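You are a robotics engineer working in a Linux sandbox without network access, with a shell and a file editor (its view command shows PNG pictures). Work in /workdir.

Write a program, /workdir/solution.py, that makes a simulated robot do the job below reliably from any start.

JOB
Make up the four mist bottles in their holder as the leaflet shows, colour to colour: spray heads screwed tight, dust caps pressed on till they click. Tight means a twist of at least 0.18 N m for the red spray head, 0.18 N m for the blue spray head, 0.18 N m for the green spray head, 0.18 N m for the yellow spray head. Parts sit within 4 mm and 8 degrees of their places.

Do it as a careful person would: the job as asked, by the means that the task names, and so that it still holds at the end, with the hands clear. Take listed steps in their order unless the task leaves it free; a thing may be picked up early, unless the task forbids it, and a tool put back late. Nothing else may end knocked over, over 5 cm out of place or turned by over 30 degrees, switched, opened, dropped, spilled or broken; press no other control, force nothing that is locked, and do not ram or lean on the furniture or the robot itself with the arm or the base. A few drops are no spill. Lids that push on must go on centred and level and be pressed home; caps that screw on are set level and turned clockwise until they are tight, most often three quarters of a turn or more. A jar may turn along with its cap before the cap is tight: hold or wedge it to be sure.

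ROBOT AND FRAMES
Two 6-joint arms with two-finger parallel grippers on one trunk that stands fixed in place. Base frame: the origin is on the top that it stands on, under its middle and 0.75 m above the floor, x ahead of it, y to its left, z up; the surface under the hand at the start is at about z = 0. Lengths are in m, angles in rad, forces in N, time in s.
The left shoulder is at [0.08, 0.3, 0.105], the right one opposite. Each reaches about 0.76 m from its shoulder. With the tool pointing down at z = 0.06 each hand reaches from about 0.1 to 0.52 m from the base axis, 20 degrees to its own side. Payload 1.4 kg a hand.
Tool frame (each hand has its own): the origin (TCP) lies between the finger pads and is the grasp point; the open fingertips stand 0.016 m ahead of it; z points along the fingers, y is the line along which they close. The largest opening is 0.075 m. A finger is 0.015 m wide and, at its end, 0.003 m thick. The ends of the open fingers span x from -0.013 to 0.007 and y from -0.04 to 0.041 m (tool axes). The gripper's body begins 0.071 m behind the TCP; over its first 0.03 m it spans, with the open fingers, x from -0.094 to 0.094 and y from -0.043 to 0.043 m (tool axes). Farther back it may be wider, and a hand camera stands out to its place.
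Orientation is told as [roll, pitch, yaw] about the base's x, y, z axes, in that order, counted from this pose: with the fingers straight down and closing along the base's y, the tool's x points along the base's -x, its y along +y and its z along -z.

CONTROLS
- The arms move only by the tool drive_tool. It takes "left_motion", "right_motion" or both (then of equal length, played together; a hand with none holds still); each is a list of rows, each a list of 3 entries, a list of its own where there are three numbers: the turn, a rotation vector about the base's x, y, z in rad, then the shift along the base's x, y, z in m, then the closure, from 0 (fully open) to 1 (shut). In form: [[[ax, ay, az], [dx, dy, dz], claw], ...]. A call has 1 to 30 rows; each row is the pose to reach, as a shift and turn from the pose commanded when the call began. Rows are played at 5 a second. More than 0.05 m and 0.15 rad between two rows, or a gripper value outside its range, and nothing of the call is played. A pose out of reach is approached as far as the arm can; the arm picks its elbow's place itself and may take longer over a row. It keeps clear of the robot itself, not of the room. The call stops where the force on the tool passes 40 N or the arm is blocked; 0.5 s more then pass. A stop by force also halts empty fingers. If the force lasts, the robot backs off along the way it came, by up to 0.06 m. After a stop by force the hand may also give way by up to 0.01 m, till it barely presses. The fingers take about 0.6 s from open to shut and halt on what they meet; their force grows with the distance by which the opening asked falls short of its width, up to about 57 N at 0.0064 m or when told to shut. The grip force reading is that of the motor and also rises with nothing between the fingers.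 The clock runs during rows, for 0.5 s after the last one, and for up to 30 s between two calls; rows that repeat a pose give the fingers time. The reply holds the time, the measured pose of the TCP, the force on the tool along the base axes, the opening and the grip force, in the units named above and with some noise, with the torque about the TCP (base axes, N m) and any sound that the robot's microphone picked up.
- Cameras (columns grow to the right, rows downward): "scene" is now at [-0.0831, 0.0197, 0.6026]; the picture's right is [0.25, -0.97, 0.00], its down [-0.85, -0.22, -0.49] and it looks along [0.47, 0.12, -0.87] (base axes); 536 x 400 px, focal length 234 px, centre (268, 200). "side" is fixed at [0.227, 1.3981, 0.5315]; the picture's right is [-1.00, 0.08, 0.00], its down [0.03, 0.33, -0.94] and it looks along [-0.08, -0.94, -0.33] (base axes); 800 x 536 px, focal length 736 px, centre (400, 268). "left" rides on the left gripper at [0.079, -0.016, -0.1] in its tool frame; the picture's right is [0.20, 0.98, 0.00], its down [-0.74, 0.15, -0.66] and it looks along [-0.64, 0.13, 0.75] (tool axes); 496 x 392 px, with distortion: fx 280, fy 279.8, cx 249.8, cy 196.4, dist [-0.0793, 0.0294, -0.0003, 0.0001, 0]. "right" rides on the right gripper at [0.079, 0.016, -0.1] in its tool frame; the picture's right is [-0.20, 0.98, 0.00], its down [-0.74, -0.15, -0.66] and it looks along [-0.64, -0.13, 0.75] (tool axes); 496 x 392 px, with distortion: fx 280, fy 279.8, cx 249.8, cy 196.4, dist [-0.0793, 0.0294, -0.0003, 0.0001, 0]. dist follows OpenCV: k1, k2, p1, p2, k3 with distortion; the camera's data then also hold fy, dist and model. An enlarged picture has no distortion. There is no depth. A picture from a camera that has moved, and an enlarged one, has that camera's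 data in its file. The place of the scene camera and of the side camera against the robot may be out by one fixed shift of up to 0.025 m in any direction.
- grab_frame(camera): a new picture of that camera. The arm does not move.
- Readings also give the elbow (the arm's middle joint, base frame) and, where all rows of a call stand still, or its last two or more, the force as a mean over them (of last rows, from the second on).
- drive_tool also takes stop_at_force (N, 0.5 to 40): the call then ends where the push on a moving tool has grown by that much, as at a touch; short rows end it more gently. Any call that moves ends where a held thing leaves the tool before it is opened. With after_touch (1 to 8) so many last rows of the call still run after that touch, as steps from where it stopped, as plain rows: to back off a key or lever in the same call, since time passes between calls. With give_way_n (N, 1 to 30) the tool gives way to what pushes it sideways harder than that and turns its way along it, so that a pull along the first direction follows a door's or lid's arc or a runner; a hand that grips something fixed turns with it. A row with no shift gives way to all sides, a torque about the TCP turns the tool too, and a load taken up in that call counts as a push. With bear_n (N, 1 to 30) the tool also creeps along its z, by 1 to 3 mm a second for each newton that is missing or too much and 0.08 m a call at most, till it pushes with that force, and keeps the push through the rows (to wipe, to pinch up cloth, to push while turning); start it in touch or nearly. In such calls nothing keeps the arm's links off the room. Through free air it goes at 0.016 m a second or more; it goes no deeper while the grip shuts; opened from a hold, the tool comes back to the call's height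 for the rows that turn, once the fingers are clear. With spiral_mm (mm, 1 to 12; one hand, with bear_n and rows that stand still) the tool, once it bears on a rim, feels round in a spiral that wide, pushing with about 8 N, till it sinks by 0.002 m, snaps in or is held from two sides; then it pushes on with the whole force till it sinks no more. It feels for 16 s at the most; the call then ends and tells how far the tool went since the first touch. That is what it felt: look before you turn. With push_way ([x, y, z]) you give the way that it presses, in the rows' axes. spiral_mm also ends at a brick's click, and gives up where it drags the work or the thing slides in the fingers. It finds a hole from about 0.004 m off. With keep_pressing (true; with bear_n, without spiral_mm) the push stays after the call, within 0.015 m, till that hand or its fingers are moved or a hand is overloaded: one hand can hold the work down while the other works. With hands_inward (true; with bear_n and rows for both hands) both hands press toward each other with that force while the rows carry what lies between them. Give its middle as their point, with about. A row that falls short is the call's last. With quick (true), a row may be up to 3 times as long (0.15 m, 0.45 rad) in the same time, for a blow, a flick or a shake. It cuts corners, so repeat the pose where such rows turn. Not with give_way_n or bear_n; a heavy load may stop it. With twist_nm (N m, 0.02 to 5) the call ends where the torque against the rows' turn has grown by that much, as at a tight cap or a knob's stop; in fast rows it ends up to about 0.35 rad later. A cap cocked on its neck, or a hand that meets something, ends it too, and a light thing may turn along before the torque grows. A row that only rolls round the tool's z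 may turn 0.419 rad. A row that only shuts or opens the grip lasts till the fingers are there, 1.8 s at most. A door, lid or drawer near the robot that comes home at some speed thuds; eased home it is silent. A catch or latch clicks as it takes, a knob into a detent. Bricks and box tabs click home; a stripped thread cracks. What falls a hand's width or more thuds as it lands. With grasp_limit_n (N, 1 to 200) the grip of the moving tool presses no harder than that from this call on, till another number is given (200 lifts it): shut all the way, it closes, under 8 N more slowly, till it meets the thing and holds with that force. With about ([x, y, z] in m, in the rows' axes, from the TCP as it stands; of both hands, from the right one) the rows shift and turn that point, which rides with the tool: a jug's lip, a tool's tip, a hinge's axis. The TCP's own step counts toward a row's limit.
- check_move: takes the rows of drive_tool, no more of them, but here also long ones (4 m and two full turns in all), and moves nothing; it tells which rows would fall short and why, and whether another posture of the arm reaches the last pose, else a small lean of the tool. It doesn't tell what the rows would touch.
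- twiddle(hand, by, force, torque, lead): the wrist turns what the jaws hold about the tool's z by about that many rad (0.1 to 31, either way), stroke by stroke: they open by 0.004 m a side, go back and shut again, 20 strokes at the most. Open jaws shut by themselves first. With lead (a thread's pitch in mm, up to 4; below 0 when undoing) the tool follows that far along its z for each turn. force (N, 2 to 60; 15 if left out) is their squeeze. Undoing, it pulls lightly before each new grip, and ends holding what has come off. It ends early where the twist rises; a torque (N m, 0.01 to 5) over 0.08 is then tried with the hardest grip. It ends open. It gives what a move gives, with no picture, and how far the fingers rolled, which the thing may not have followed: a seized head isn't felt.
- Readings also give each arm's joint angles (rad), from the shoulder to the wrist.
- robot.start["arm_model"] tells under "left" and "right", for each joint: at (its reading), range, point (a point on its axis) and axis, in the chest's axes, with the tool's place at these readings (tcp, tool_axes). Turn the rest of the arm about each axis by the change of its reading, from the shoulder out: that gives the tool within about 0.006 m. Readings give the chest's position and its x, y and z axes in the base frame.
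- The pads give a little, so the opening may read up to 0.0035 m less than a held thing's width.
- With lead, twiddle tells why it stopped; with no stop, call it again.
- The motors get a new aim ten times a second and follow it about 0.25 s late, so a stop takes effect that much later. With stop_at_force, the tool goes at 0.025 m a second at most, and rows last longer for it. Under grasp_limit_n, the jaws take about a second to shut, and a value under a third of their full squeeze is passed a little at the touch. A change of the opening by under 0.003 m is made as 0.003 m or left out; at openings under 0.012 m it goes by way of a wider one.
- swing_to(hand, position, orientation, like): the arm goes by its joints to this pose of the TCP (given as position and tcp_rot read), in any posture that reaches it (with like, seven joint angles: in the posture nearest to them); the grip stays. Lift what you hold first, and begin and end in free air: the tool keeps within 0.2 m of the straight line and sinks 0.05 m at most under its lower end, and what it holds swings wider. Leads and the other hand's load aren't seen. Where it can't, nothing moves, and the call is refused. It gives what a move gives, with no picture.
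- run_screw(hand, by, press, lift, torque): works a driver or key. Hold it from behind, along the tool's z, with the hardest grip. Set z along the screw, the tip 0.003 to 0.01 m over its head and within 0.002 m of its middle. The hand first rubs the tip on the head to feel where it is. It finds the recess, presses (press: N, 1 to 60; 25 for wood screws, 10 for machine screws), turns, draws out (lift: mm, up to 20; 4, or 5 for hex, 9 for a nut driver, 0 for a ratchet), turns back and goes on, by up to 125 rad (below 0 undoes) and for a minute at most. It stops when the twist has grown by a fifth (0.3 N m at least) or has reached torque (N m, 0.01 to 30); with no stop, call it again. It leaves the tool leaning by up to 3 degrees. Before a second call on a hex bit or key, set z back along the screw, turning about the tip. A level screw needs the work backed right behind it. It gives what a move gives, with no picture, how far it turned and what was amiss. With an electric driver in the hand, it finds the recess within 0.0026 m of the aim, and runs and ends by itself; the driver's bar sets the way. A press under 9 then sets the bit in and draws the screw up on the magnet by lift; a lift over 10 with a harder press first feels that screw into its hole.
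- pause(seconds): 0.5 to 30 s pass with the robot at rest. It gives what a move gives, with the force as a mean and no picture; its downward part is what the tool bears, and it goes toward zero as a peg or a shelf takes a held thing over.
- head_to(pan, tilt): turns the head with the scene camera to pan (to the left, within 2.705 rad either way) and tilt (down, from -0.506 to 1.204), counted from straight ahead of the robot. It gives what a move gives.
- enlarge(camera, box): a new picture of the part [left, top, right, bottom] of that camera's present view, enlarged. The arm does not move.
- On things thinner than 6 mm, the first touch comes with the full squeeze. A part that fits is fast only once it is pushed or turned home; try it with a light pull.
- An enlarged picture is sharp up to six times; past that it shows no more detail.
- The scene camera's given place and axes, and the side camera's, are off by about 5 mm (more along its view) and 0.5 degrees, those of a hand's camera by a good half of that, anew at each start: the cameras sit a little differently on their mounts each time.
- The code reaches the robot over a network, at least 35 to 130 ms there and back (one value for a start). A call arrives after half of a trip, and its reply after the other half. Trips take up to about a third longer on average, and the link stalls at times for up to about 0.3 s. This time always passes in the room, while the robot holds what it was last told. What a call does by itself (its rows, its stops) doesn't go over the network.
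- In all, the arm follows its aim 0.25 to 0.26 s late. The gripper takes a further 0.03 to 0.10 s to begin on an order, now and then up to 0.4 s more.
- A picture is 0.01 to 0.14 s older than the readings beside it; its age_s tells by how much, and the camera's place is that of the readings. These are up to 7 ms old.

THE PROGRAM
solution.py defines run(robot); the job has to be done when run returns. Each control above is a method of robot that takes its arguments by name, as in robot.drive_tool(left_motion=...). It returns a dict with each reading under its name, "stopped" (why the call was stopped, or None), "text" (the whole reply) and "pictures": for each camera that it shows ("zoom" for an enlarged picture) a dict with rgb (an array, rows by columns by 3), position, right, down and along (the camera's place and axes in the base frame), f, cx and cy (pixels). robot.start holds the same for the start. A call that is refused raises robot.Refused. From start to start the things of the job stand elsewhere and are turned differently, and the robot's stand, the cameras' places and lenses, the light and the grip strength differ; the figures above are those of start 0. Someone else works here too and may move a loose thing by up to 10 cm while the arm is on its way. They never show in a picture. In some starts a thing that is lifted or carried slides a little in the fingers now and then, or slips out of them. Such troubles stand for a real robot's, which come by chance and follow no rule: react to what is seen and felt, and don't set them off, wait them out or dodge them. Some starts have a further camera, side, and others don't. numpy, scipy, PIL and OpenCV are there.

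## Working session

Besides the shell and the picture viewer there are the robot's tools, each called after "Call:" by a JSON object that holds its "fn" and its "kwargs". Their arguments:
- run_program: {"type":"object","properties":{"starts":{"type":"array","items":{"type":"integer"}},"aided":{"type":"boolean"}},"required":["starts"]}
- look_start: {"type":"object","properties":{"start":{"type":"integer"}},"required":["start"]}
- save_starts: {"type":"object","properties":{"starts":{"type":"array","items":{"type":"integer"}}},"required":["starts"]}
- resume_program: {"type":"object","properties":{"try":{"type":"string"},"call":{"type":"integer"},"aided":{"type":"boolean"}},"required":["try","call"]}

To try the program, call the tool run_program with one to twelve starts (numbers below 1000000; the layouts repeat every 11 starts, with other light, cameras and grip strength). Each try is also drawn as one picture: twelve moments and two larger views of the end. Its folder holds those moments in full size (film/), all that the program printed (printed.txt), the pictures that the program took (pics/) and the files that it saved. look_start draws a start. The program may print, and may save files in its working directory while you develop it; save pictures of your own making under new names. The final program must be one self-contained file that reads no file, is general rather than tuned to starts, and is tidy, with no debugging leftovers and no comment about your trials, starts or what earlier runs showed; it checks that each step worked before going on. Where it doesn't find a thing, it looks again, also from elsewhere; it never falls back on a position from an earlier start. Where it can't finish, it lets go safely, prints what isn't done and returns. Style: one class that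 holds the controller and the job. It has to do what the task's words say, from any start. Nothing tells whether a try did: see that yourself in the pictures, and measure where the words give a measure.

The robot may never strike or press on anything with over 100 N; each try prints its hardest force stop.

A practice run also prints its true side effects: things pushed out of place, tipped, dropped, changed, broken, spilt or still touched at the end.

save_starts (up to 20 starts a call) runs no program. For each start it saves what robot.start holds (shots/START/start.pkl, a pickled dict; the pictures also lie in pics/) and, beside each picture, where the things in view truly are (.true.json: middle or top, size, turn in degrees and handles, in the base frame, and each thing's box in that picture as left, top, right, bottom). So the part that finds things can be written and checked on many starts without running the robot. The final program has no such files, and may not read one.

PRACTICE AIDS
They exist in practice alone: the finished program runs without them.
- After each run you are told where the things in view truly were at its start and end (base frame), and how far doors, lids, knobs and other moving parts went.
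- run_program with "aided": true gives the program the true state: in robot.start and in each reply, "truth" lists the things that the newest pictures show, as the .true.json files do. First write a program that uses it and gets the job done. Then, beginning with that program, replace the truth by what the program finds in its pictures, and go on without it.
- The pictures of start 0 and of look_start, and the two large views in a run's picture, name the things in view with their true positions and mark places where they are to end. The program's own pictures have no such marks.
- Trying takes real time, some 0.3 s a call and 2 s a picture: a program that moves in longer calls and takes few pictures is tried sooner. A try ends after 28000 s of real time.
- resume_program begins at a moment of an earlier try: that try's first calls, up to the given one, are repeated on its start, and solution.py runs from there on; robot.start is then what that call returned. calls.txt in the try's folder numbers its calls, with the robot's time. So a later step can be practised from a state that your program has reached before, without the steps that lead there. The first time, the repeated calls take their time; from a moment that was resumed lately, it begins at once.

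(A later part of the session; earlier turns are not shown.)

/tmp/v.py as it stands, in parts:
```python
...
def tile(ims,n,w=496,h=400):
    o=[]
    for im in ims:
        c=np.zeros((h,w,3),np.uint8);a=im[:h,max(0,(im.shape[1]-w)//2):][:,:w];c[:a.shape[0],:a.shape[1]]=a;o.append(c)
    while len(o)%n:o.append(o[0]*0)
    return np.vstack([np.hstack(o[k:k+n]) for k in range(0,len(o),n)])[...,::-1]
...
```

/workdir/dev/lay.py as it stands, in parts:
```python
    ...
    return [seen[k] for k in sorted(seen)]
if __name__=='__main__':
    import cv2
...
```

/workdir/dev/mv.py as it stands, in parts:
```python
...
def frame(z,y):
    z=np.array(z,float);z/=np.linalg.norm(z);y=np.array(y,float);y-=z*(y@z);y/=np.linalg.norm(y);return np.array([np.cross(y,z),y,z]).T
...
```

View /tmp/a.png

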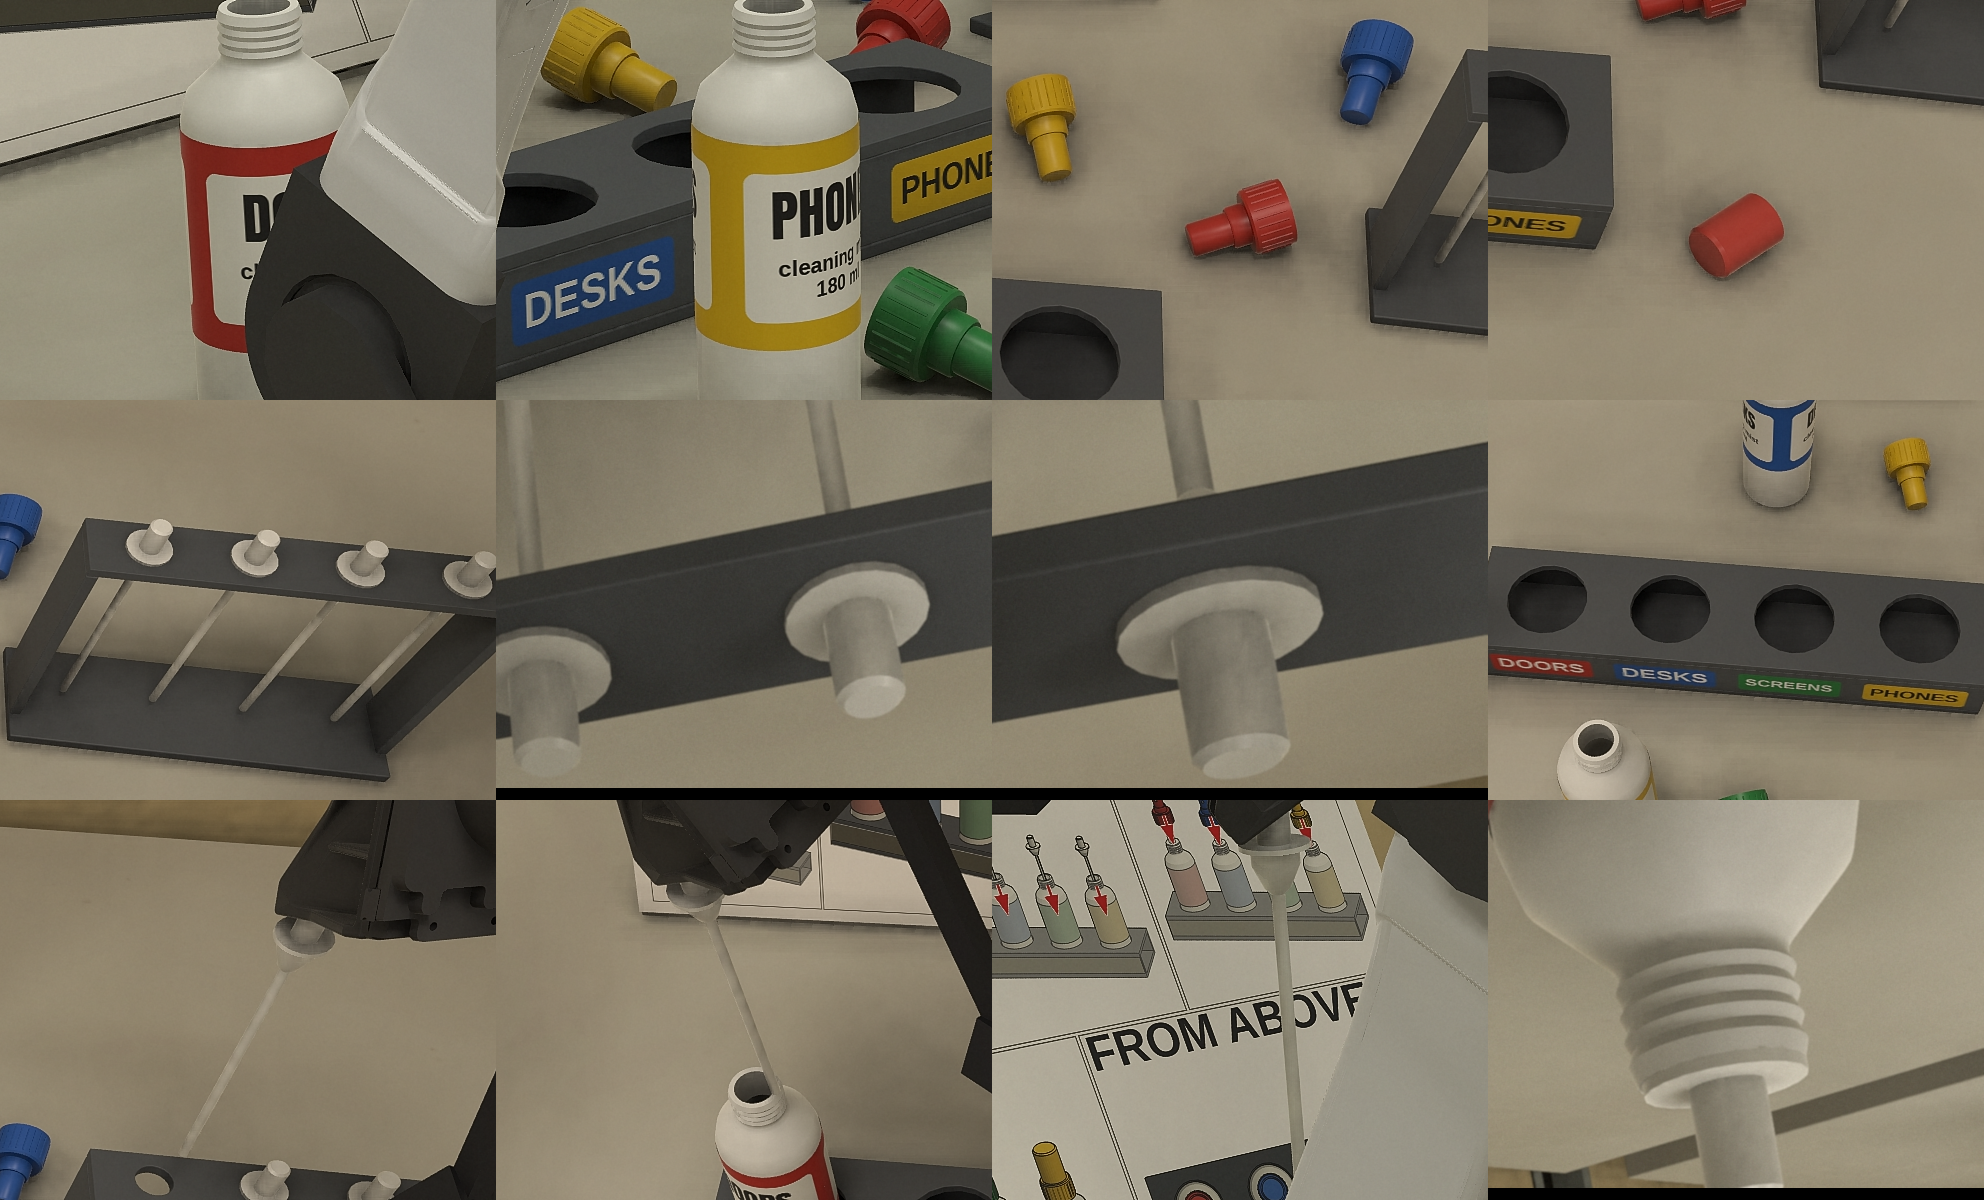

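View /tmp/b.png

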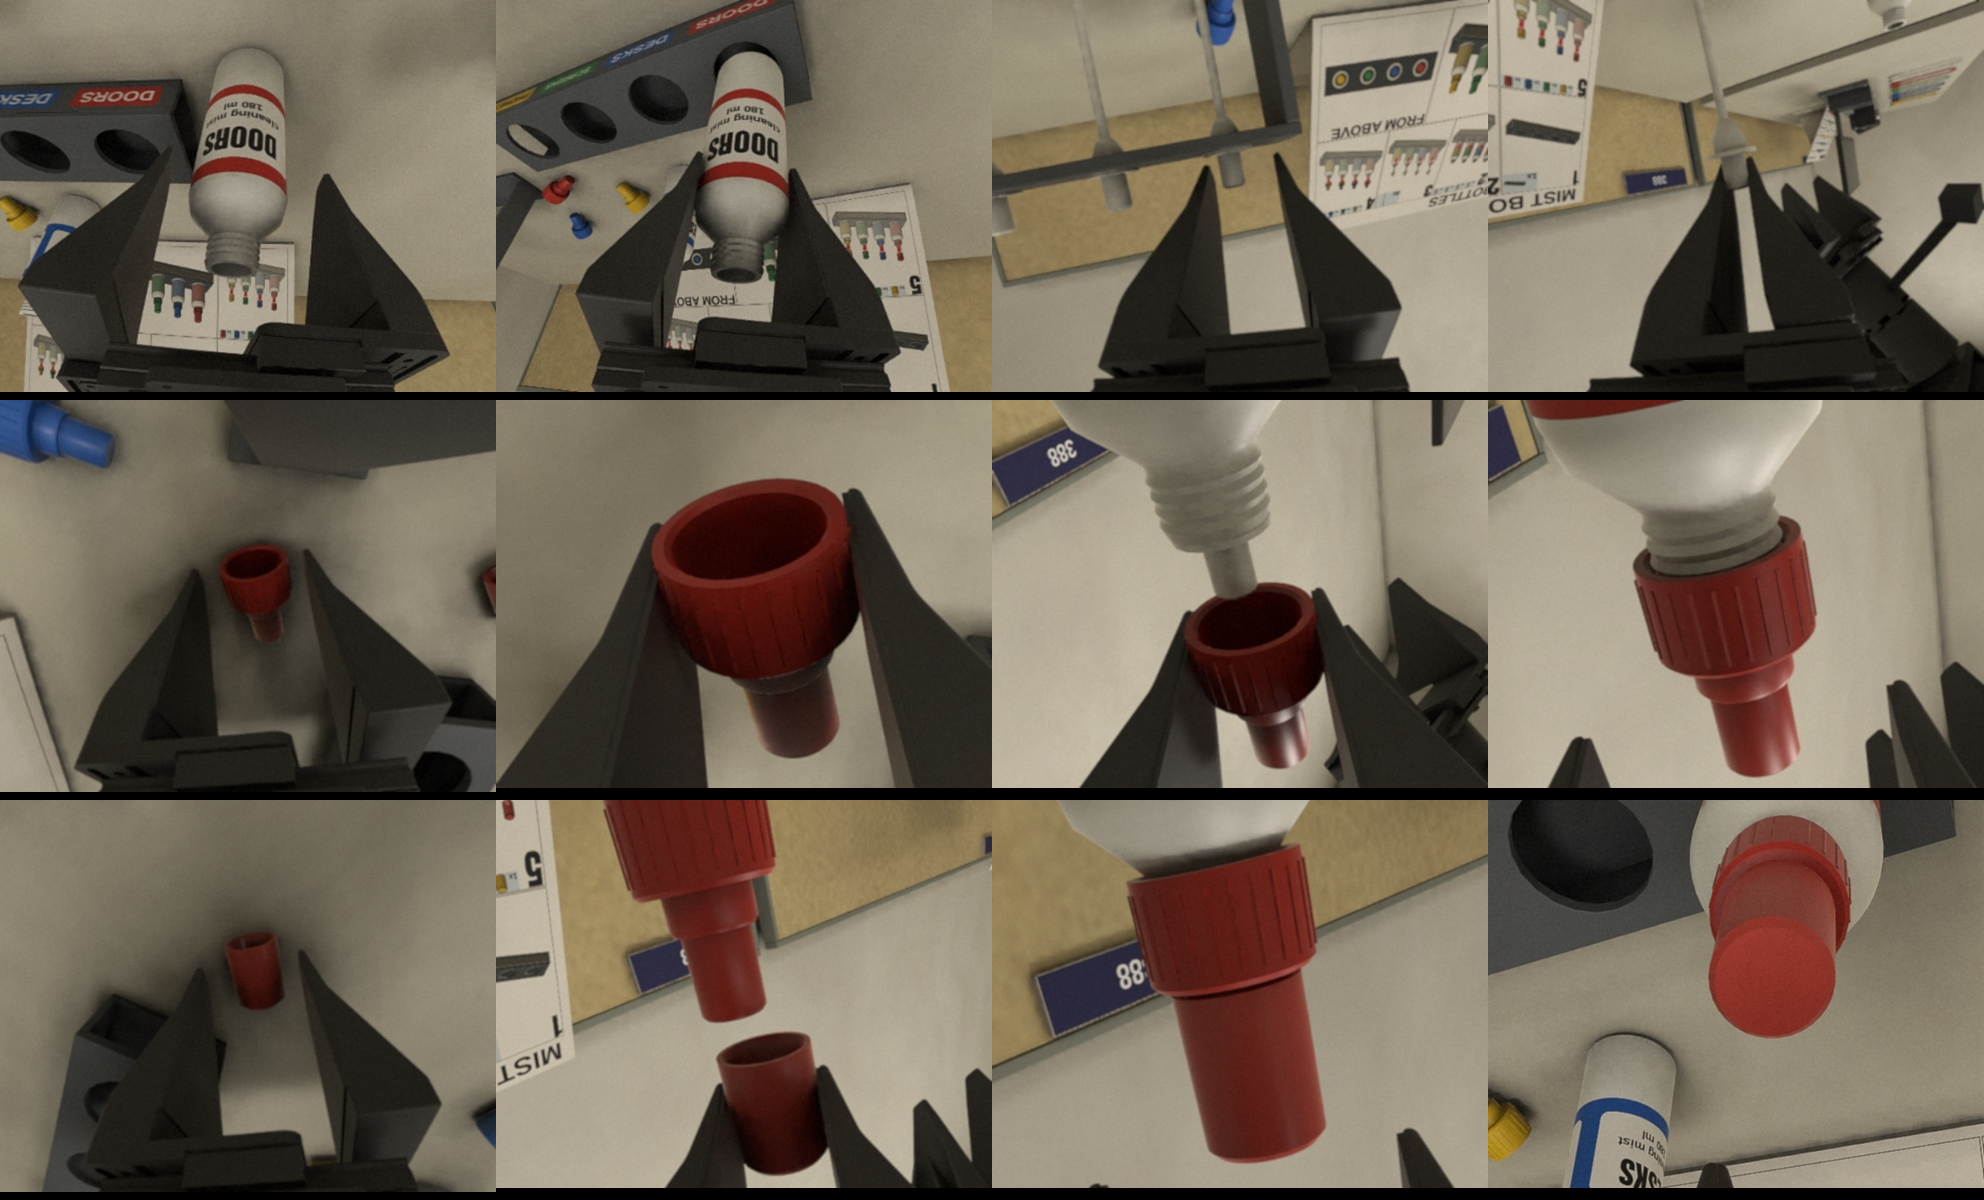

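```bash
mkdir -p /workdir/src; cd /workdir/src; cat > a_head.py <<'E'
"""Makes up four mist bottles in their holder: bottles, dip tubes, spray heads, dust caps.

One Kalman filter holds the errors of both arms and of the cameras together with the pose of
every thing.  It is fed by fitting the outlines of the things to enlarged pictures.  Grips and
paths are chosen with the arms' own kinematics and a model of what stands on the table.
Poses are 4 x 4 matrices; a round part has its z along its axis, from its foot or open end up.
"""
import functools
import itertools
import math
from types import SimpleNamespace as Record

import cv2
import numpy as np
from scipy.sparse.csgraph import dijkstra
from scipy.spatial import ConvexHull
from scipy.spatial.transform import Rotation

X, Y, Z = np.eye(3)


# ---------------------------------------------------------------- poses

def pose(place=(0, 0, 0), axes=np.eye(3)):
    place, axes = np.asarray(place, float), np.asarray(axes, float)
    result = np.zeros(np.broadcast_shapes(place.shape[:-1], axes.shape[:-2]) + (4, 4))
    result[..., :3, :3], result[..., :3, 3], result[..., 3, 3] = axes, place, 1
    return result


def turn(axis, angle):
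    """Rotation about the x (0), y (1) or z (2) axis by one angle or many."""
    result = pose(np.zeros(np.shape(angle) + (3,)))
    i, j = (axis + 1) % 3, (axis + 2) % 3
    result[..., i, i] = result[..., j, j] = np.cos(angle)
    result[..., j, i], result[..., i, j] = np.sin(angle), -np.sin(angle)
    return result


def inverse(frame):
    back = np.swapaxes(frame[..., :3, :3], -1, -2)
    return pose(-(back @ frame[..., :3, 3:])[..., 0], back)


def carry(frame, points):
    return points @ np.swapaxes(frame[..., :3, :3], -1, -2) + frame[..., None, :3, 3]


def nudged(frame, step):
    """The frame shifted by step[:3] and turned about its own origin by step[3:]."""
    return pose(frame[:3, 3] + step[:3], Rotation.from_rotvec(step[3:]).as_matrix() @ frame[:3, :3])


def between(start, end):
    """The step that nudges start into end."""
    spin = Rotation.from_matrix(end[:3, :3] @ start[:3, :3].T).as_rotvec()
    return np.r_[end[:3, 3] - start[:3, 3], spin]


def unit(vectors):
    return vectors / (np.linalg.norm(vectors, axis=-1, keepdims=True) + 1e-12)


def lever(arm):
    """Maps a small shift and turn at one point to that at a point `arm` away."""
    result = np.eye(6)
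    result[:3, 3:] = np.cross(arm, np.eye(3))
    return result


def twice(axes):
    return np.kron(np.eye(2), axes)


def angle_between(a, b):
    return math.acos(np.clip(unit(a) @ unit(b), -1, 1))


# ---------------------------------------------------------------- the arms

DOWN = turn(1, math.pi)
AXES = (2, 1, 1, 1, 0, 2)
LINKS = pose([(0, 0, 0), (0.02, 0, 0), (0, 0, 0.264), (-0.06, 0, 0.245), (0, 0, 0.074), (0, 0, 0)])
TOOL = pose((0.044, 0, 0.1663))
UPPER_ARM, FOREARM, FOREARM_BEND = 0.264, math.hypot(0.06, 0.245), math.atan2(0.06, 0.245)
LOWEST = np.array([-2.58, -1.536, 0.035, -1.536, -1.536, -2.06])
HIGHEST = np.array([2.58, 2.06, 3.054, 1.536, 1.536, 2.06])
STIFFNESS = np.array([80, 80, 80, 10, 10, 10])
MASSES = ((1, 1.5, (0, 0, 0.132)), (2, 1.0, (-0.03, 0, 0.122)), (3, 0.45, (0, 0, 0.037)),
          (3, 0.35, (0, 0, 0.074)), (5, 0.7, (0.005, 0, 0.07)))
CAMERA_MOUNTS = {"left": nudged(pose(), np.array([0.079, -0.016, -0.1, -0.5995, -0.4882, 1.3039])),
                 "right": nudged(pose(), np.array([0.079, 0.016, -0.1, -0.5154, -0.6323, 1.6898]))}


def link_frames(base, joints):
    """Frames of the six links and of the tool, for one set of joint angles or many."""
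    joints = np.asarray(joints, float)
    frames = [pose(base)]
    for index, axis in enumerate(AXES):
        frames.append(frames[-1] @ LINKS[index] @ turn(axis, joints[..., index]))
    return np.stack(frames[1:] + [frames[-1] @ TOOL], axis=-3)


def tool_pose(base, joints):
    return link_frames(base, joints)[..., 6, :, :]


def solve_joints(base, tool):
    """Elbow-up joint angles for tool poses; not a number where the arm is too short."""
    x, y, z = np.moveaxis((tool @ inverse(TOOL))[..., :3, 3] - base, -1, 0)
    swing = np.arctan2(y, x)
    wrist = turn(2, -swing) @ tool
    pitch = (np.arctan2(wrist[..., 0, 2], wrist[..., 2, 2]) + math.pi / 2) % math.tau - math.pi / 2
    out, up = np.hypot(x, y) - 0.02 - 0.074 * np.sin(pitch), z - 0.074 * np.cos(pitch)
    cosine = (out ** 2 + up ** 2 - UPPER_ARM ** 2 - FOREARM ** 2) / (2 * UPPER_ARM * FOREARM)
    bend = np.arccos(np.where(abs(cosine) <= 1, cosine, np.nan))
    shoulder = np.arctan2(out, up) - np.arctan2(FOREARM * np.sin(bend), UPPER_ARM + FOREARM * cosine)
    elbow = bend + FOREARM_BEND
    return np.stack([swing, shoulder, elbow, pitch - shoulder - elbow,
                     np.arcsin(np.clip(-wrist[..., 1, 2], -1, 1)),
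                     np.arctan2(wrist[..., 1, 0], wrist[..., 1, 1])], axis=-1)


def joint_room(joints):
    """Angle left to the nearest joint limit, a stretched elbow or a wrist over the arm's base."""
    shoulder, elbow, pitch = np.moveaxis(np.cumsum(joints[..., 1:4], axis=-1), -1, 0)
    out = 0.02 + UPPER_ARM * np.sin(shoulder) + FOREARM * np.sin(elbow - FOREARM_BEND)
    room = np.minimum(joints - LOWEST, HIGHEST - joints).min(axis=-1)
    room = np.minimum(room, (joints[..., 2] - FOREARM_BEND - 0.25) / 2)
    return np.nan_to_num(np.minimum(room, (out + 0.074 * np.sin(pitch) - 0.055) * 5), nan=-1)


def joint_axes(frames):
    return np.stack([frames[..., index, :3, axis] for index, axis in enumerate(AXES)], axis=-2)


def jacobian(frames, point):
    axes = joint_axes(frames)
    return np.hstack([np.cross(axes, point - frames[:6, :3, 3]), axes]).T


def weight_torques(frames):
    axes, torques = joint_axes(frames), np.zeros(frames.shape[:-3] + (6,))
    for link, mass, centre in MASSES:
        reach = carry(frames[..., link, :, :], np.array([centre])) - frames[..., :link + 1, :3, 3]
        torques[..., :link + 1] += (np.cross(reach, -9.81 * mass * Z) * axes[..., :link + 1, :]).sum(-1)
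    return torques


# ---------------------------------------------------------------- shapes

TINT, DARK, PLAIN = range(3)    # inside an edge: the thing's colour, darker, or just different
FACETS = 32
AROUND = np.c_[turn(2, np.arange(FACETS) * math.tau / FACETS)[:, :3, 0]]


def spaced(a, b, step):
    count = max(1, round(np.linalg.norm(b - a) / step))
    return a + np.outer((np.arange(count) + 0.5) / count, b - a)


def edge_rows(points, along, face, other_face, outward, tone, marked):
    columns = [np.broadcast_to(column, points.shape) for column in (points, along, face, other_face, outward)]
    return np.hstack(columns + [np.tile([tone, marked], (len(points), 1))])


def solid(corners, tone=None, step=0.01, round_=False):
    """A convex piece: its planes, its bounds, points on its skin and the edges of its outline."""
    corners = np.asarray(corners, float)
    hull = ConvexHull(corners)
    edges, skin = [np.zeros((0, 17))], [corners]
    for face, (triangle, neighbours) in enumerate(zip(hull.simplices, hull.neighbors)):
        for index, other in enumerate(neighbours):
            a, b = corners[np.delete(triangle, index)]
            normals = hull.equations[[face, other], :3]
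            if tone is not None and face < other and normals[0] @ normals[1] < 0.9999:
                edges.append(edge_rows(spaced(a, b, step), unit(b - a), *normals, unit(normals.sum(0)), tone, 0))
        a, b, c = corners[triangle]
        count = math.ceil(max(np.linalg.norm([b - a, c - a, c - b], axis=1)) / step * 1.5)
        mix = np.array([(i, j) for i in range(count + 1) for j in range(count + 1 - i)]) / count
        skin.append(a + mix @ [b - a, c - a])
    skin = np.vstack(skin)
    skin = skin[np.unique(np.round(skin / step), axis=0, return_index=True)[1]]
    planes = hull.equations[np.unique(hull.equations.round(5) + 0.0, axis=0, return_index=True)[1]]
    return Record(planes=np.resize(planes, (FACETS + 2, 4)), edges=np.vstack(edges), round=round_,
                  skin=skin if round_ else np.vstack([corners, skin]),
                  middle=(corners.max(0) + corners.min(0)) / 2, half=np.ptp(corners, axis=0) / 2)


def block(xs, ys, zs, tone=None, step=0.01):
    return solid(list(itertools.product(xs, ys, zs)), tone, step)


def lathe(spans, tone=None, step=0.01, centre=(0, 0, 0)):
    """Solids of revolution from spans (lower z, lower radius, upper z, upper radius) in mm."""
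    return [solid(np.vstack([AROUND * r0 + z0 * Z, AROUND * r1 + z1 * Z]) / 1000 + centre, tone, step, True)
            for z0, r0, z1, r1 in spans]


def ring(centre, radius, face, outward, tone):
    """A drawn circle on a face; face and outward are given as (radial, axial)."""
    face, outward = (radial * AROUND + axial * Z for radial, axial in (face, outward))
    return edge_rows(centre + radius * AROUND, np.cross(Z, AROUND), face, face, outward, tone, 1)


def shape(solids, marks=()):
    low = np.min([each.middle - each.half for each in solids], axis=0)
    high = np.max([each.middle + each.half for each in solids], axis=0)
    return Record(solids=solids, planes=np.array([each.planes for each in solids]),
                  edges=np.vstack([each.edges for each in solids] + list(marks)),
                  middle=(low + high) / 2, radius=np.linalg.norm(high - low) / 2)


COLOURS = ("red", "blue", "green", "yellow")    # the holder's holes in the leaflet's order
HOLES = np.outer(np.arange(4) - 1.5, 0.078 * X)
SLOTS = np.outer(np.arange(4) - 1.5, 0.048 * X)
HOLDER_TOP, RACK_TOP = 0.039, 0.127
EASEL = turn(0, math.radians(-30))
SHAPES = {
    "bottle": shape(
        lathe([(0, 23.1, 102, 23.1), (102, 23.1, 107, 21.3), (107, 21.3, 119, 11), (119, 11.6, 135, 11.6)],
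              PLAIN, 0.005),
        [ring(0.092 * Z, 0.0233, (1, 0), (0, 1), TINT), ring(0.040 * Z, 0.0233, (1, 0), (0, -1), TINT),
         ring(0.135 * Z, 0.009, (0, 1), (1, 0), DARK)]),
    "tube": shape(
        lathe([(0, 2, 102, 2)], PLAIN, 0.005)
        + lathe([(102, 2.5, 110, 7), (110, 7, 116, 8), (116, 10.5, 118, 10.5), (118, 4.5, 132, 4.5)], PLAIN, 0.003)),
    "head": shape(lathe([(0, 14.8, 18, 14.8), (18, 9, 25.5, 9), (25.5, 6.8, 44, 6.8)], TINT, 0.0025)),
    "cap": shape(lathe([(0, 11.7, 30, 11.7)], TINT, 0.0025)),
    "holder": shape(
        [block((-0.156, 0.156), (-0.036, 0.036), (0, HOLDER_TOP), DARK)],
        [ring(hole + HOLDER_TOP * Z, 0.026, (0, 1), (1, 0), DARK) for hole in HOLES]),
    "rack": shape(
        [block((-0.11, 0.11), (-0.03, 0.03), (0, 0.005), DARK),
         block((-0.108, 0.108), (-0.016, 0.016), (RACK_TOP - 0.005, RACK_TOP), DARK)]
        + [block((0.102 * end, 0.108 * end), (-0.016, 0.016), (0, RACK_TOP), DARK) for end in (-1, 1)]),
    "leaflet": shape([block((-0.2225, 0.2225), (0, 0.004), (0, 0.315), PLAIN, 0.02)]),
}

# A finger from its tip to its root: z, x of its back edge, thickness.
FINGER = ((0.016, -0.008, 0.003), (-0.010, -0.029, 0.007), (-0.025, -0.042, 0.012), (-0.040, -0.061, 0.020),
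          (-0.055, -0.094, 0.033), (-0.071, -0.094, 0.033))
FINGER_FRONT = 0.006


def finger_shape(side):
    def section(z, back, thickness):
        return list(itertools.product((back, FINGER_FRONT), (0, side * thickness), (z,)))

    spans = list(zip(FINGER, FINGER[1:]))
    return shape([solid(section(*a) + section(*b), DARK if a[0] > -0.03 else None, step)
                  for (a, b), step in zip(spans, (0.005, 0.008, 0.012, 0.018, 0.018))])


FINGERS = {side: finger_shape(side) for side in (-1, 1)}
E
cat > b_vision.py <<'E'


# ---------------------------------------------------------------- pictures

HUES = {"red": (0, 14), "blue": (218, 12), "green": (132, 22), "yellow": (43, 10)}    # middle, half width
PALEST = {"red": 0.35, "blue": 0.36, "green": 0.3, "yellow": 0.47}


def white_balance(rgb):
    pixels = rgb.reshape(-1, 3).astype(np.float32)
    top = pixels.max(1)
    greyish = (top > np.percentile(top, 45)) & (np.ptp(pixels, axis=1) < 0.36 * top)
    return 150 / np.median(pixels[greyish] if greyish.sum() > 500 else pixels + 1, axis=0)


def camera_pose(picture):
    axes = np.array([picture["right"], picture["down"], picture["along"]]).T
    return pose(picture["position"], Rotation.from_matrix(axes).as_matrix())


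def project(view, points):
    local = (points - view.pose[:3, 3]) @ view.pose[:3, :3]
    return local[..., :2] / np.maximum(local[..., 2:], 1e-3) * view.f + view.centre


def in_frame(view, pixels, border=3):
    return ((pixels > border) & (pixels < np.array(view.rgb.shape[1::-1]) - 1 - border)).all(-1)


def on_level(view, pixels, height):
    """Where the rays through these pixels meet a level plane."""
    rays = np.c_[(np.atleast_2d(pixels) - view.centre) / view.f, np.ones(len(np.atleast_2d(pixels)))]
    rays = rays @ view.pose[:3, :3].T
    return view.pose[:3, 3] + rays * (height - view.pose[2, 3]) / np.minimum(rays[:, 2:], -1e-3)


def sample(image, pixels):
    flat = pixels.astype(np.float32).reshape(-1, pixels.shape[-2], 2)
    values = cv2.remap(image, flat, None, cv2.INTER_LINEAR, borderMode=cv2.BORDER_REPLICATE)
    return values.reshape(pixels.shape[:-1] + image.shape[2:])


def layer(view, colour=None):
    """How much of a colour each pixel holds, or its brightness."""
    if colour not in view.layers:
        if colour is None:
            view.layers[colour] = view.rgb.mean(2)
        else:
            hue, saturation, value = cv2.split(cv2.cvtColor(view.rgb, cv2.COLOR_RGB2HSV))
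            off = abs((hue - HUES[colour][0] + 180) % 360 - 180) - HUES[colour][1]
            view.layers[colour] = saturation * value * np.clip(1 - off / 12, 0, 1)
    return view.layers[colour]


def colour_mask(view, colour):
    return layer(view, colour) > PALEST[colour] * (view.rgb.max(2) + 10)


def slopes(view, colour, tone, shrink):
    """The picture's gradient at a coarser scale, saturating at unit length."""
    key = (colour if tone == TINT else None, tone, shrink)
    if key not in view.layers:
        image = cv2.resize(layer(view, key[0]), None, fx=1 / shrink, fy=1 / shrink, interpolation=cv2.INTER_AREA)
        image = cv2.GaussianBlur(image, (0, 0), 0.9)
        slope = np.dstack([cv2.Sobel(image, -1, *order, scale=1 / 8) for order in ((1, 0), (0, 1))])
        view.layers[key] = slope / np.sqrt((slope ** 2).sum(2, keepdims=True) + (6, 5, 2)[tone] ** 2)
    return view.layers[key]


def pierce(planes, eye, targets):
    """For each target and convex solid, the share of the way from the eye at which the ray enters."""
    rates = np.tensordot(targets - eye, planes[..., :3], (1, 2))
    crossings = -(planes[..., :3] @ eye + planes[..., 3]) / np.where(rates == 0, 1e-12, rates)
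    enter = np.where(rates < 0, crossings, -np.inf).max(-1)
    leave = np.where(rates >= 0, crossings, np.inf).min(-1)
    return np.where((enter < leave) & (enter > 0), enter, np.inf)


def outline(view, form, frame, screens):
    """The rows of a shape's edges that should show in this view, with `screens` in the way."""
    eye = inverse(frame)[:3] @ view.pose[:, 3]
    edges = form.edges
    sight = unit(eye - edges[:, :3])
    facing = (edges[:, 6:9] * sight).sum(1), (edges[:, 9:12] * sight).sum(1)
    edges = edges[np.where(edges[:, 16] > 0, facing[0] > 0.25, facing[0] * facing[1] < 0)]
    edges = edges[in_frame(view, project(view, carry(frame, edges[:, :3])))]
    points, marked = edges[:, :3], edges[:, 16] > 0
    across = unit(np.cross(edges[:, 3:6], points - eye))
    across *= np.sign((across * edges[:, 12:15]).sum(1, keepdims=True))
    shown = np.linalg.norm(np.cross(edges[:, 3:6], unit(points - eye)), axis=1) > 0.15
    probes = np.where(marked[:, None], points + 0.0005 * edges[:, 6:9], points + 0.0004 * across)
    shown &= pierce(form.planes, eye, probes).min(1) > np.where(marked, 1, 10)
    if len(screens):
        for side in (-0.0015, 0.0015):
            shown &= pierce(screens, view.pose[:3, 3], carry(frame, points + side * across)).min(1) > 1
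    return edges[shown]


def trace(view, edges, frame):
    """Pixels of edge points, their outward normals, and how a step of the frame moves them."""
    points = carry(frame, edges[:, :3])
    pixels = project(view, points)
    along, outward = (project(view, carry(frame, edges[:, :3] + 1e-4 * edges[:, k:k + 3])) - pixels for k in (3, 12))
    normals = unit(along[:, ::-1] * (1, -1))
    normals *= np.sign((normals * outward).sum(1, keepdims=True))
    local = (points - view.pose[:3, 3]) @ view.pose[:3, :3]
    pull = np.c_[normals, -(normals * local[:, :2]).sum(1) / local[:, 2]] * view.f / local[:, 2:]
    pull = pull @ view.pose[:3, :3].T
    return pixels, normals, np.hstack([pull, np.cross(points - frame[:3, 3], pull)])


def best_shift(view, colour, edges, pixels, normals, spread, shrink):
    """The shift in pixels that lays an outline best on the picture, and its score from 0 to 1."""
    reach = np.minimum(np.ceil(3 * np.sqrt(np.diag(spread)) / shrink), 45).astype(int) + 1
    shifts = np.stack(np.meshgrid(*(np.arange(-r, r + 1) for r in reach)), axis=-1)
    score = np.zeros(shifts.shape[:2], np.float32)
    weights = np.where(edges[:, 15] == TINT, 2.0, 1.0)
    for tone in np.unique(edges[:, 15]).astype(int):
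        chosen = edges[:, 15] == tone
        field = np.pad(slopes(view, colour, tone, shrink), [(reach[1], reach[1] + 2), (reach[0], reach[0] + 2), (0, 0)])
        columns, rows = np.round((pixels[chosen] + 0.5) / shrink - 0.5).astype(int).clip(0).T
        windows = np.lib.stride_tricks.sliding_window_view(field, score.shape, (0, 1))[rows, columns]
        agree = np.einsum("nk,nkij->nij", normals[chosen].astype(np.float32), windows)
        if tone == PLAIN:
            agree = 2 * agree ** 2 - (windows ** 2).sum(1)
        else:
            agree *= abs(agree) * (-1 if tone == TINT else 1)
        score += np.tensordot(weights[chosen] / weights.sum(), agree, 1)
    odds = np.einsum("ijk,kl,ijl->ij", shifts, np.linalg.inv(spread / shrink ** 2 + np.eye(2)), shifts)
    best = np.unravel_index(np.argmax(score - 0.012 * odds), score.shape)
    return shifts[best] * shrink, float(score[best])


def find_edges(view, colour, edges, pixels, normals, reach):
    """Offsets along the normals to the likeliest edges within reach, and how clear each is."""
    span = math.ceil(reach.max()) + 1
    steps = np.arange(-span - 1, span + 2)
    lines = pixels[:, None] + steps[:, None] * normals[:, None]
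    lines = np.stack([lines + k * normals[:, None, ::-1] * (1, -1) for k in (-2, -1, 0, 1, 2)])
    change = np.gradient(sample(view.rgb, lines).mean(0), axis=1)[:, 1:-1]
    strength = np.sqrt((change ** 2).mean(2))
    tones = edges[:, 15:16]
    if (tones == TINT).any():
        fading = -np.gradient(sample(layer(view, colour), lines).mean(0), axis=1)[:, 1:-1].clip(None, 0)
        strength = np.where(tones == TINT, 0.7 * fading + strength * np.clip(fading / 4, 0.15, 0.7), strength)
    strength = np.where(tones == DARK, change.mean(2).clip(0), strength)
    before, middle, after = strength[:, :-2], strength[:, 1:-1], strength[:, 2:]
    offsets = steps[2:-2] + (after - before) / np.maximum(2 * (2 * middle - before - after), 1e-6)
    clarity = np.where((middle >= before) & (middle > after), 1 - np.exp(-(middle / view.grain[tones.astype(int)]) ** 2), 0)
    appeal = clarity * middle ** 0.5 * np.exp(-2 * (offsets / reach[:, None]) ** 2)
    pick = np.arange(len(pixels)), appeal.argmax(1)
    return np.where(appeal[pick] > 0, offsets[pick], 0), np.where(appeal[pick] > 0, clarity[pick], 0)


def fit(view, form, colour, frame, doubt, screens):
    """Fits a shape to a view, starting from a frame whose error has the covariance `doubt`."""
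    edges = outline(view, form, frame, screens)
    if len(edges) < 10:
        return None
    middle = carry(frame, edges[:, :3]).mean(0)
    scale = view.f / max((middle - view.pose[:3, 3]) @ view.pose[:3, 2], 0.02)
    drift = np.array([project(view, middle + 1e-4 * axis) - project(view, middle) for axis in np.eye(3)]).T / 1e-4
    drift = drift @ lever(middle - frame[:3, 3])[:3]
    spread = drift @ doubt @ drift.T + np.eye(2) * 0.25
    gain = doubt @ drift.T @ np.linalg.inv(spread)
    pixels, normals, pull = trace(view, edges, frame)
    slack = np.sqrt(np.einsum("ni,ij,nj->n", pull, doubt - gain @ drift @ doubt, pull).clip(0))
    shrink = int(np.clip(max(math.sqrt(np.diag(spread).max()) / 14, np.median(slack) / 1.2, scale / 2500), 1, 8))
    few = slice(None, None, len(edges) // 120 + 1)
    shift, _ = best_shift(view, colour, edges[few], pixels[few], normals[few], spread, shrink)
    step, bias, prior = gain @ shift, 0.0, np.linalg.inv(doubt + 1e-10 * np.eye(6))
    noise = math.hypot(0.45, 0.00012 * scale)
    for round_ in range(7):
        if round_ in (0, 3):
            edges = outline(view, form, nudged(frame, step), screens)
            if len(edges) < 10:
                return None
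        pixels, normals, pull = trace(view, edges, nudged(frame, step))
        loose = np.sqrt(np.einsum("ni,ij,nj->n", pull, doubt - gain @ drift @ doubt, pull).clip(0))
        width = 1.5 * noise + np.minimum(loose + shrink, 8) * 0.5 ** round_
        offsets, clarity = find_edges(view, colour, edges, pixels, normals, 2 * width + 1)
        pull = np.c_[pull, edges[:, 16] == 0]
        misses = offsets - bias * pull[:, 6]
        weights = clarity / (1 + (misses / width) ** 2) ** 2 * min(1, 40 / len(edges)) / noise ** 2
        information = (pull.T * weights) @ pull + np.diag([0] * 6 + [1 / (0.6 * noise) ** 2])
        evidence = (pull.T * weights) @ (offsets + pull[:, :6] @ step)
        solution = np.linalg.solve(information + np.pad(prior, (0, 1)), evidence)
        step, bias = solution[:6], solution[6]
    share = information[:6, 6] / information[6, 6]
    good = clarity * np.exp(-0.5 * (misses / (2 * noise)) ** 2)
    return Record(frame=nudged(frame, step), step=step, edges=edges, misses=misses, good=good, scale=scale,
                  quality=float(np.average(good, weights=np.where(edges[:, 15] == TINT, 2, 1))),
                  surprise=float(step @ prior @ step), evidence=evidence[:6] - share * evidence[6],
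                  information=information[:6, :6] - np.outer(share, information[6, :6]))
E
```

```text
(no output)
```

```bash
cd /workdir/src; cat > c_est.py <<'E'


class MistBottleJob:
    """The controller of both arms and the job that they do."""

    def __init__(self, robot):
        self.robot = robot
        self.readings = dict(robot.start)
        self.errors, self.covariance = np.zeros(0), np.zeros((0, 0))
        self.scene_slot = self.add_errors([0.015] * 3 + [0.003, 0.003, 0.005] + [0.007] * 3)
        self.gains = {name: white_balance(picture["rgb"]) for name, picture in robot.start["pictures"].items()}
        self.things = []
        self.arms = [self.new_arm("left", 1), self.new_arm("right", -1)]
        self.note(robot.start)

    def new_arm(self, name, side):
        arm = Record(name=name, kind="arm", side=side, base=np.array([0.06, 0.3 * side, 0.105]), held=None,
                     joints=None, gap=0.075, claw=0.0, command=None,
                     offsets=self.add_errors([0.02, 0.03, 0.035, 0.035, 0.03, 0.03]),
                     sag=self.add_errors([1e-5, 0.003, 0.004, 0.01, 0.01, 0.01]),
                     drift=self.add_errors(DRIFT),
                     mount=self.add_errors([0.002, 0.002, 0.003] + [0.005] * 3))
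        self.errors[arm.sag] = SAG
        return arm

    def note(self, reply):
        """Takes in the readings of a reply."""
        self.readings.update(reply)
        for arm in self.arms:
            q = reply[arm.name + "_joint angles"]
            joints = np.array([-arm.side * q[0], q[1], q[3], q[4], arm.side * (math.pi / 2 - q[5]), -arm.side * q[6]])
            if arm.joints is not None and abs(joints - arm.joints).max() > 0.004:
                kept = np.exp(-np.linalg.norm(joints - arm.joints) / 1.5)
                self.errors[arm.drift] *= kept
                self.rewrite(arm.drift, kept * self.selector(arm.drift), DRIFT * math.sqrt(1 - kept ** 2))
            arm.joints, arm.gap = joints, reply[arm.name + "_finger_gap"]
        return reply

    # ------------------------------------------------------------ the filter

    def add_errors(self, sigmas):
        start, count = len(self.errors), len(sigmas)
        self.errors = np.r_[self.errors, np.zeros(count)]
        self.covariance = np.pad(self.covariance, (0, count))
        self.covariance[start:, start:] = np.diag(np.square(sigmas))
        return slice(start, start + count)

    def selector(self, slot):
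        return np.eye(slot.stop - slot.start, len(self.errors), slot.start)

    def rewrite(self, slot, rows, sigmas):
        """Makes the errors in a slot a linear mix of all errors, plus fresh noise."""
        cross = rows @ self.covariance
        self.covariance[slot], self.covariance[:, slot] = cross, cross.T
        self.covariance[slot, slot] = cross @ rows.T + np.diag(np.square(sigmas))

    def loosen(self, thing, sigmas):
        self.rewrite(thing.slot, self.selector(thing.slot), sigmas)

    def joint_errors(self, arm, joints):
        torques = weight_torques(link_frames(arm.base, joints))
        return self.errors[arm.offsets] + self.errors[arm.drift] + self.errors[arm.sag] * torques

    def true_joints(self, arm):
        return arm.joints + self.joint_errors(arm, arm.joints)

    def frame(self, node):
        """Where a hand or a thing is believed to be."""
        if node is None:
            return pose()
        if node.kind == "arm":
            return tool_pose(node.base, self.true_joints(node))
        return self.frame(node.parent) @ node.local

    def locate(self, node):
        """Its frame, and how the filter's errors move that frame."""
        if node is None:
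            return pose(), np.zeros((6, len(self.errors)))
        if node.kind == "arm":
            frames = link_frames(node.base, self.true_joints(node))
            rows = (self.selector(node.offsets) + self.selector(node.drift)
                    + weight_torques(frames)[:, None] * self.selector(node.sag))
            return frames[6], jacobian(frames, frames[6, :3, 3]) @ rows
        parent, rows = self.locate(node.parent)
        frame = parent @ node.local
        return frame, lever(frame[:3, 3] - parent[:3, 3]) @ rows + twice(parent[:3, :3]) @ self.selector(node.slot)

    def locate_camera(self, view):
        if view.arm is None:
            shift, mount = np.split(self.errors[self.scene_slot], [3])
            own_shift, own_mount = np.split(self.selector(self.scene_slot), [3])
            frame = pose(shift) @ view.given @ nudged(pose(), mount)
            return frame, np.pad(own_shift, ((0, 3), (0, 0))) + twice(frame[:3, :3]) @ own_mount
        hand, rows = self.locate(view.arm)
        frame = hand @ CAMERA_MOUNTS[view.arm.name] @ nudged(pose(), self.errors[view.arm.mount])
        return frame, lever(frame[:3, 3] - hand[:3, 3]) @ rows + twice(frame[:3, :3]) @ self.selector(view.arm.mount)

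    def relative(self, located, reference):
        """How the errors move one located frame against another, and the covariance of that."""
        rows = located[1] - lever(located[0][:3, 3] - reference[0][:3, 3]) @ reference[1]
        return rows, rows @ self.covariance @ rows.T

    def correct(self, rows, information, evidence):
        cross = self.covariance @ rows.T
        gain = cross @ np.linalg.inv(np.eye(len(rows)) + information @ rows @ cross)
        self.errors += gain @ evidence
        self.covariance -= gain @ information @ cross.T
        self.covariance = (self.covariance + self.covariance.T) / 2
        for thing in self.things:
            thing.local = nudged(thing.local, self.errors[thing.slot])
            self.errors[thing.slot] = 0

    def add_thing(self, kind, colour):
        thing = Record(kind=kind, colour=colour, form=SHAPES[kind], parent=None, local=pose(), known=False,
                       slot=self.add_errors([0.01] * 6), name=" ".join(filter(None, (colour, NAMES[kind]))),
                       bore=0.0, done=False)
        self.things.append(thing)
        return thing

    def put(self, thing, parent, local, sigmas):
        """Sets a thing's pose on a parent afresh."""
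        thing.parent, thing.local, thing.known = parent, local, True
        self.rewrite(thing.slot, 0 * self.selector(thing.slot), sigmas)

    def hand_over(self, thing, parent):
        """Lets a thing ride on another parent from where it now is."""
        located, base = self.locate(thing), self.locate(parent)
        thing.parent, thing.local = parent, inverse(base[0]) @ located[0]
        self.rewrite(thing.slot, twice(base[0][:3, :3].T) @ self.relative(located, base)[0], np.zeros(6))

    # ------------------------------------------------------------ seeing

    def as_view(self, camera, picture):
        arm = next((arm for arm in self.arms if arm.name == camera), None)
        rgb = picture["rgb"].astype(np.float32) * self.gains[camera].astype(np.float32)
        rough = rgb.mean(2) - cv2.blur(rgb.mean(2), (5, 5))
        view = Record(arm=arm, rgb=rgb, f=picture["f"], centre=np.array([picture["cx"], picture["cy"]]) - 0.5,
                      given=camera_pose(picture), layers={},
                      grain=np.array([5, 4, 1.2]) + 1.0 * np.median(abs(rough)))
        if arm:
            joints = solve_joints(arm.base, view.given @ inverse(CAMERA_MOUNTS[camera]))
            if abs(joints - arm.joints).max() < 0.02:
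                arm.joints = joints
        view.pose = self.locate_camera(view)[0]
        return view

    def bodies(self):
        """All that is known to stand in the room, the robot too, as (owner, shape, frame)."""
        result = [(thing, thing.form, self.frame(thing)) for thing in self.things if thing.known]
        for arm in self.arms:
            frames = link_frames(arm.base, self.true_joints(arm))
            result += [(arm, form, frames[link] @ offset) for link, form, offset in arm_shapes(arm.side, arm.gap)]
        return result + [(None, form, frame) for form, frame in FIXTURES]

    def screens(self, view, bodies, owner, middle, radius):
        """Planes of the solids that may hide a ball from the camera."""
        eye, found = view.pose[:3, 3], [np.zeros((0, FACETS + 2, 4))]
        for other, form, frame in bodies:
            centre = frame[:3] @ np.r_[form.middle, 1] - eye
            share = np.clip(centre @ (middle - eye) / np.sum((middle - eye) ** 2), 0, 1)
            near = np.linalg.norm(centre - share * (middle - eye)) < form.radius + radius
            if near and not (owner is not None and other is owner):
                found.append(form.planes @ inverse(frame))
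        return np.concatenate(found)

    def measure(self, view, thing, bodies, extra=None):
        """Fits a thing in a view without believing it yet; `extra` widens the search."""
        camera, located = self.locate_camera(view), self.locate(thing)
        view.pose = camera[0]
        rows, doubt = self.relative(located, camera)
        if extra is not None:
            doubt = doubt + np.diag(np.square(extra))
        middle = located[0][:3] @ np.r_[thing.form.middle, 1]
        screens = self.screens(view, bodies, thing, middle, thing.form.radius)
        result = fit(view, thing.form, thing.colour, located[0], doubt + np.diag(FIT_FLOOR ** 2), screens)
        if result:
            result.rows = rows
        return result

    def believe(self, result, floor=FIT_FLOOR):
        temper = np.linalg.inv(np.eye(6) + result.information * floor ** 2)
        self.correct(result.rows, temper @ result.information, temper @ result.evidence)
E
cat > a2_const.py <<'E'
PALM = shape([block((-0.094, 0.008), (-0.046, 0.046), (-0.09, -0.071), step=0.018)]
             + lathe([(-140, 32, -90, 32), (-200, 40, -140, 40)], step=0.02, centre=(-0.044, 0, 0)))
HAND_CAMERAS = {side: shape([block((0.074, 0.1), (-0.018 * side - 0.013, -0.018 * side + 0.013), (-0.122, -0.096)),
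                             solid(list(itertools.product((-0.02,), (-0.008, 0.008), (-0.15, -0.13)))
                                   + list(itertools.product((0.078,), (-0.018 * side - 0.005, -0.018 * side + 0.005),
                                                            (-0.122, -0.11))), step=0.015)])
                for side in (-1, 1)}
LIMBS = ((0, shape(lathe([(-105, 50, 42, 50)], step=0.03))),
         (1, shape([block((-0.035, 0.035), (-0.042, 0.042), (-0.035, 0.3), step=0.03)])),
         (2, shape([block((-0.095, 0.02), (-0.04, 0.04), (-0.02, 0.06), step=0.03),
                    block((-0.095, -0.025), (-0.038, 0.038), (0.06, 0.28), step=0.03)])),
         (3, shape([block((-0.065, 0.04), (-0.04, 0.04), (-0.03, 0.11), step=0.03)])))
FIXTURES = ([(shape(lathe([(0, 46, 70, 46)])), pose()),
             (shape([block((-0.025, 0.025), (-0.022, 0.022), (0, 0.43))]), pose(0.05 * Z) @ turn(1, -0.29))]
            + [(shape([block((-0.036, 0.036), (-0.1, 0.1), (0, 0.006))]), pose((0.06, y, 0))) for y in (-0.3, 0.3)])


def arm_shapes(side, gap):
    """An arm's shapes from the fingers back, as (link, shape, frame in that link)."""
    return ([(6, FINGERS[each], pose(each * gap / 2 * Y)) for each in (-1, 1)]
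            + [(6, PALM, pose()), (6, HAND_CAMERAS[side], pose())]
            + [(link, form, pose()) for link, form in LIMBS[::-1]])


NAMES = {"bottle": "mist bottle", "tube": "dip tube", "head": "spray head", "cap": "dust cap",
         "holder": "bottle holder", "rack": "tube rack", "leaflet": "leaflet"}
DRIFT = np.array([0.002, 0.002, 0.002, 0.003, 0.003, 0.003])    # joint errors that change with the posture
SAG = (0, 0.003, 0.005, 0.005, 0.005, 0.005)    # rad of unread bending for each N m
FIT_FLOOR = np.array([0.0002] * 3 + [0.004] * 3)    # no single fit is trusted beyond this
E
cat > /workdir/dev/build.py <<'E'
import glob,sys
def core(): return ''.join(open(f).read() for f in sorted(glob.glob('/workdir/src/[a-y]*.py'),key=lambda f:f.replace('_','0')))
if __name__=='__main__':
    s=core();open('/workdir/dev/core.py','w').write(s)
    if len(sys.argv)>1:
        if sys.argv[1]!='final': s+=open('/workdir/src/z_log.py').read()
        open('/workdir/solution.py','w').write(s)
    print(s.count('\n'),'lines')
E
cd /workdir/dev; python build.py; time python -c "
import core
for k,s in core.SHAPES.items(): print(k,len(s.edges),[len(x.skin) for x in s.solids])
for l,s,o in core.arm_shapes(1,0.05): print(l,len(s.edges),[len(x.skin) for x in s.solids])
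"
```

```text
660 lines
bottle 1216 [938, 166, 171, 82]
tube 1312 [21, 58, 90, 49, 50]
head 736 [562, 186, 242]
cap 448 [618]
holder 296 [842]
rack 356 [169, 238, 148, 148]
leaflet 156 [399]
6 115 [80, 55, 36, 36, 44]
6 115 [80, 55, 36, 36, 44]
6 0 [92, 60, 70]
6 0 [52, 37]
3 0 [72]
2 0 [62, 74]
1 0 [106]
0 0 [106]
real	0m1.063s
user	0m1.079s
sys	0m0.051s
```

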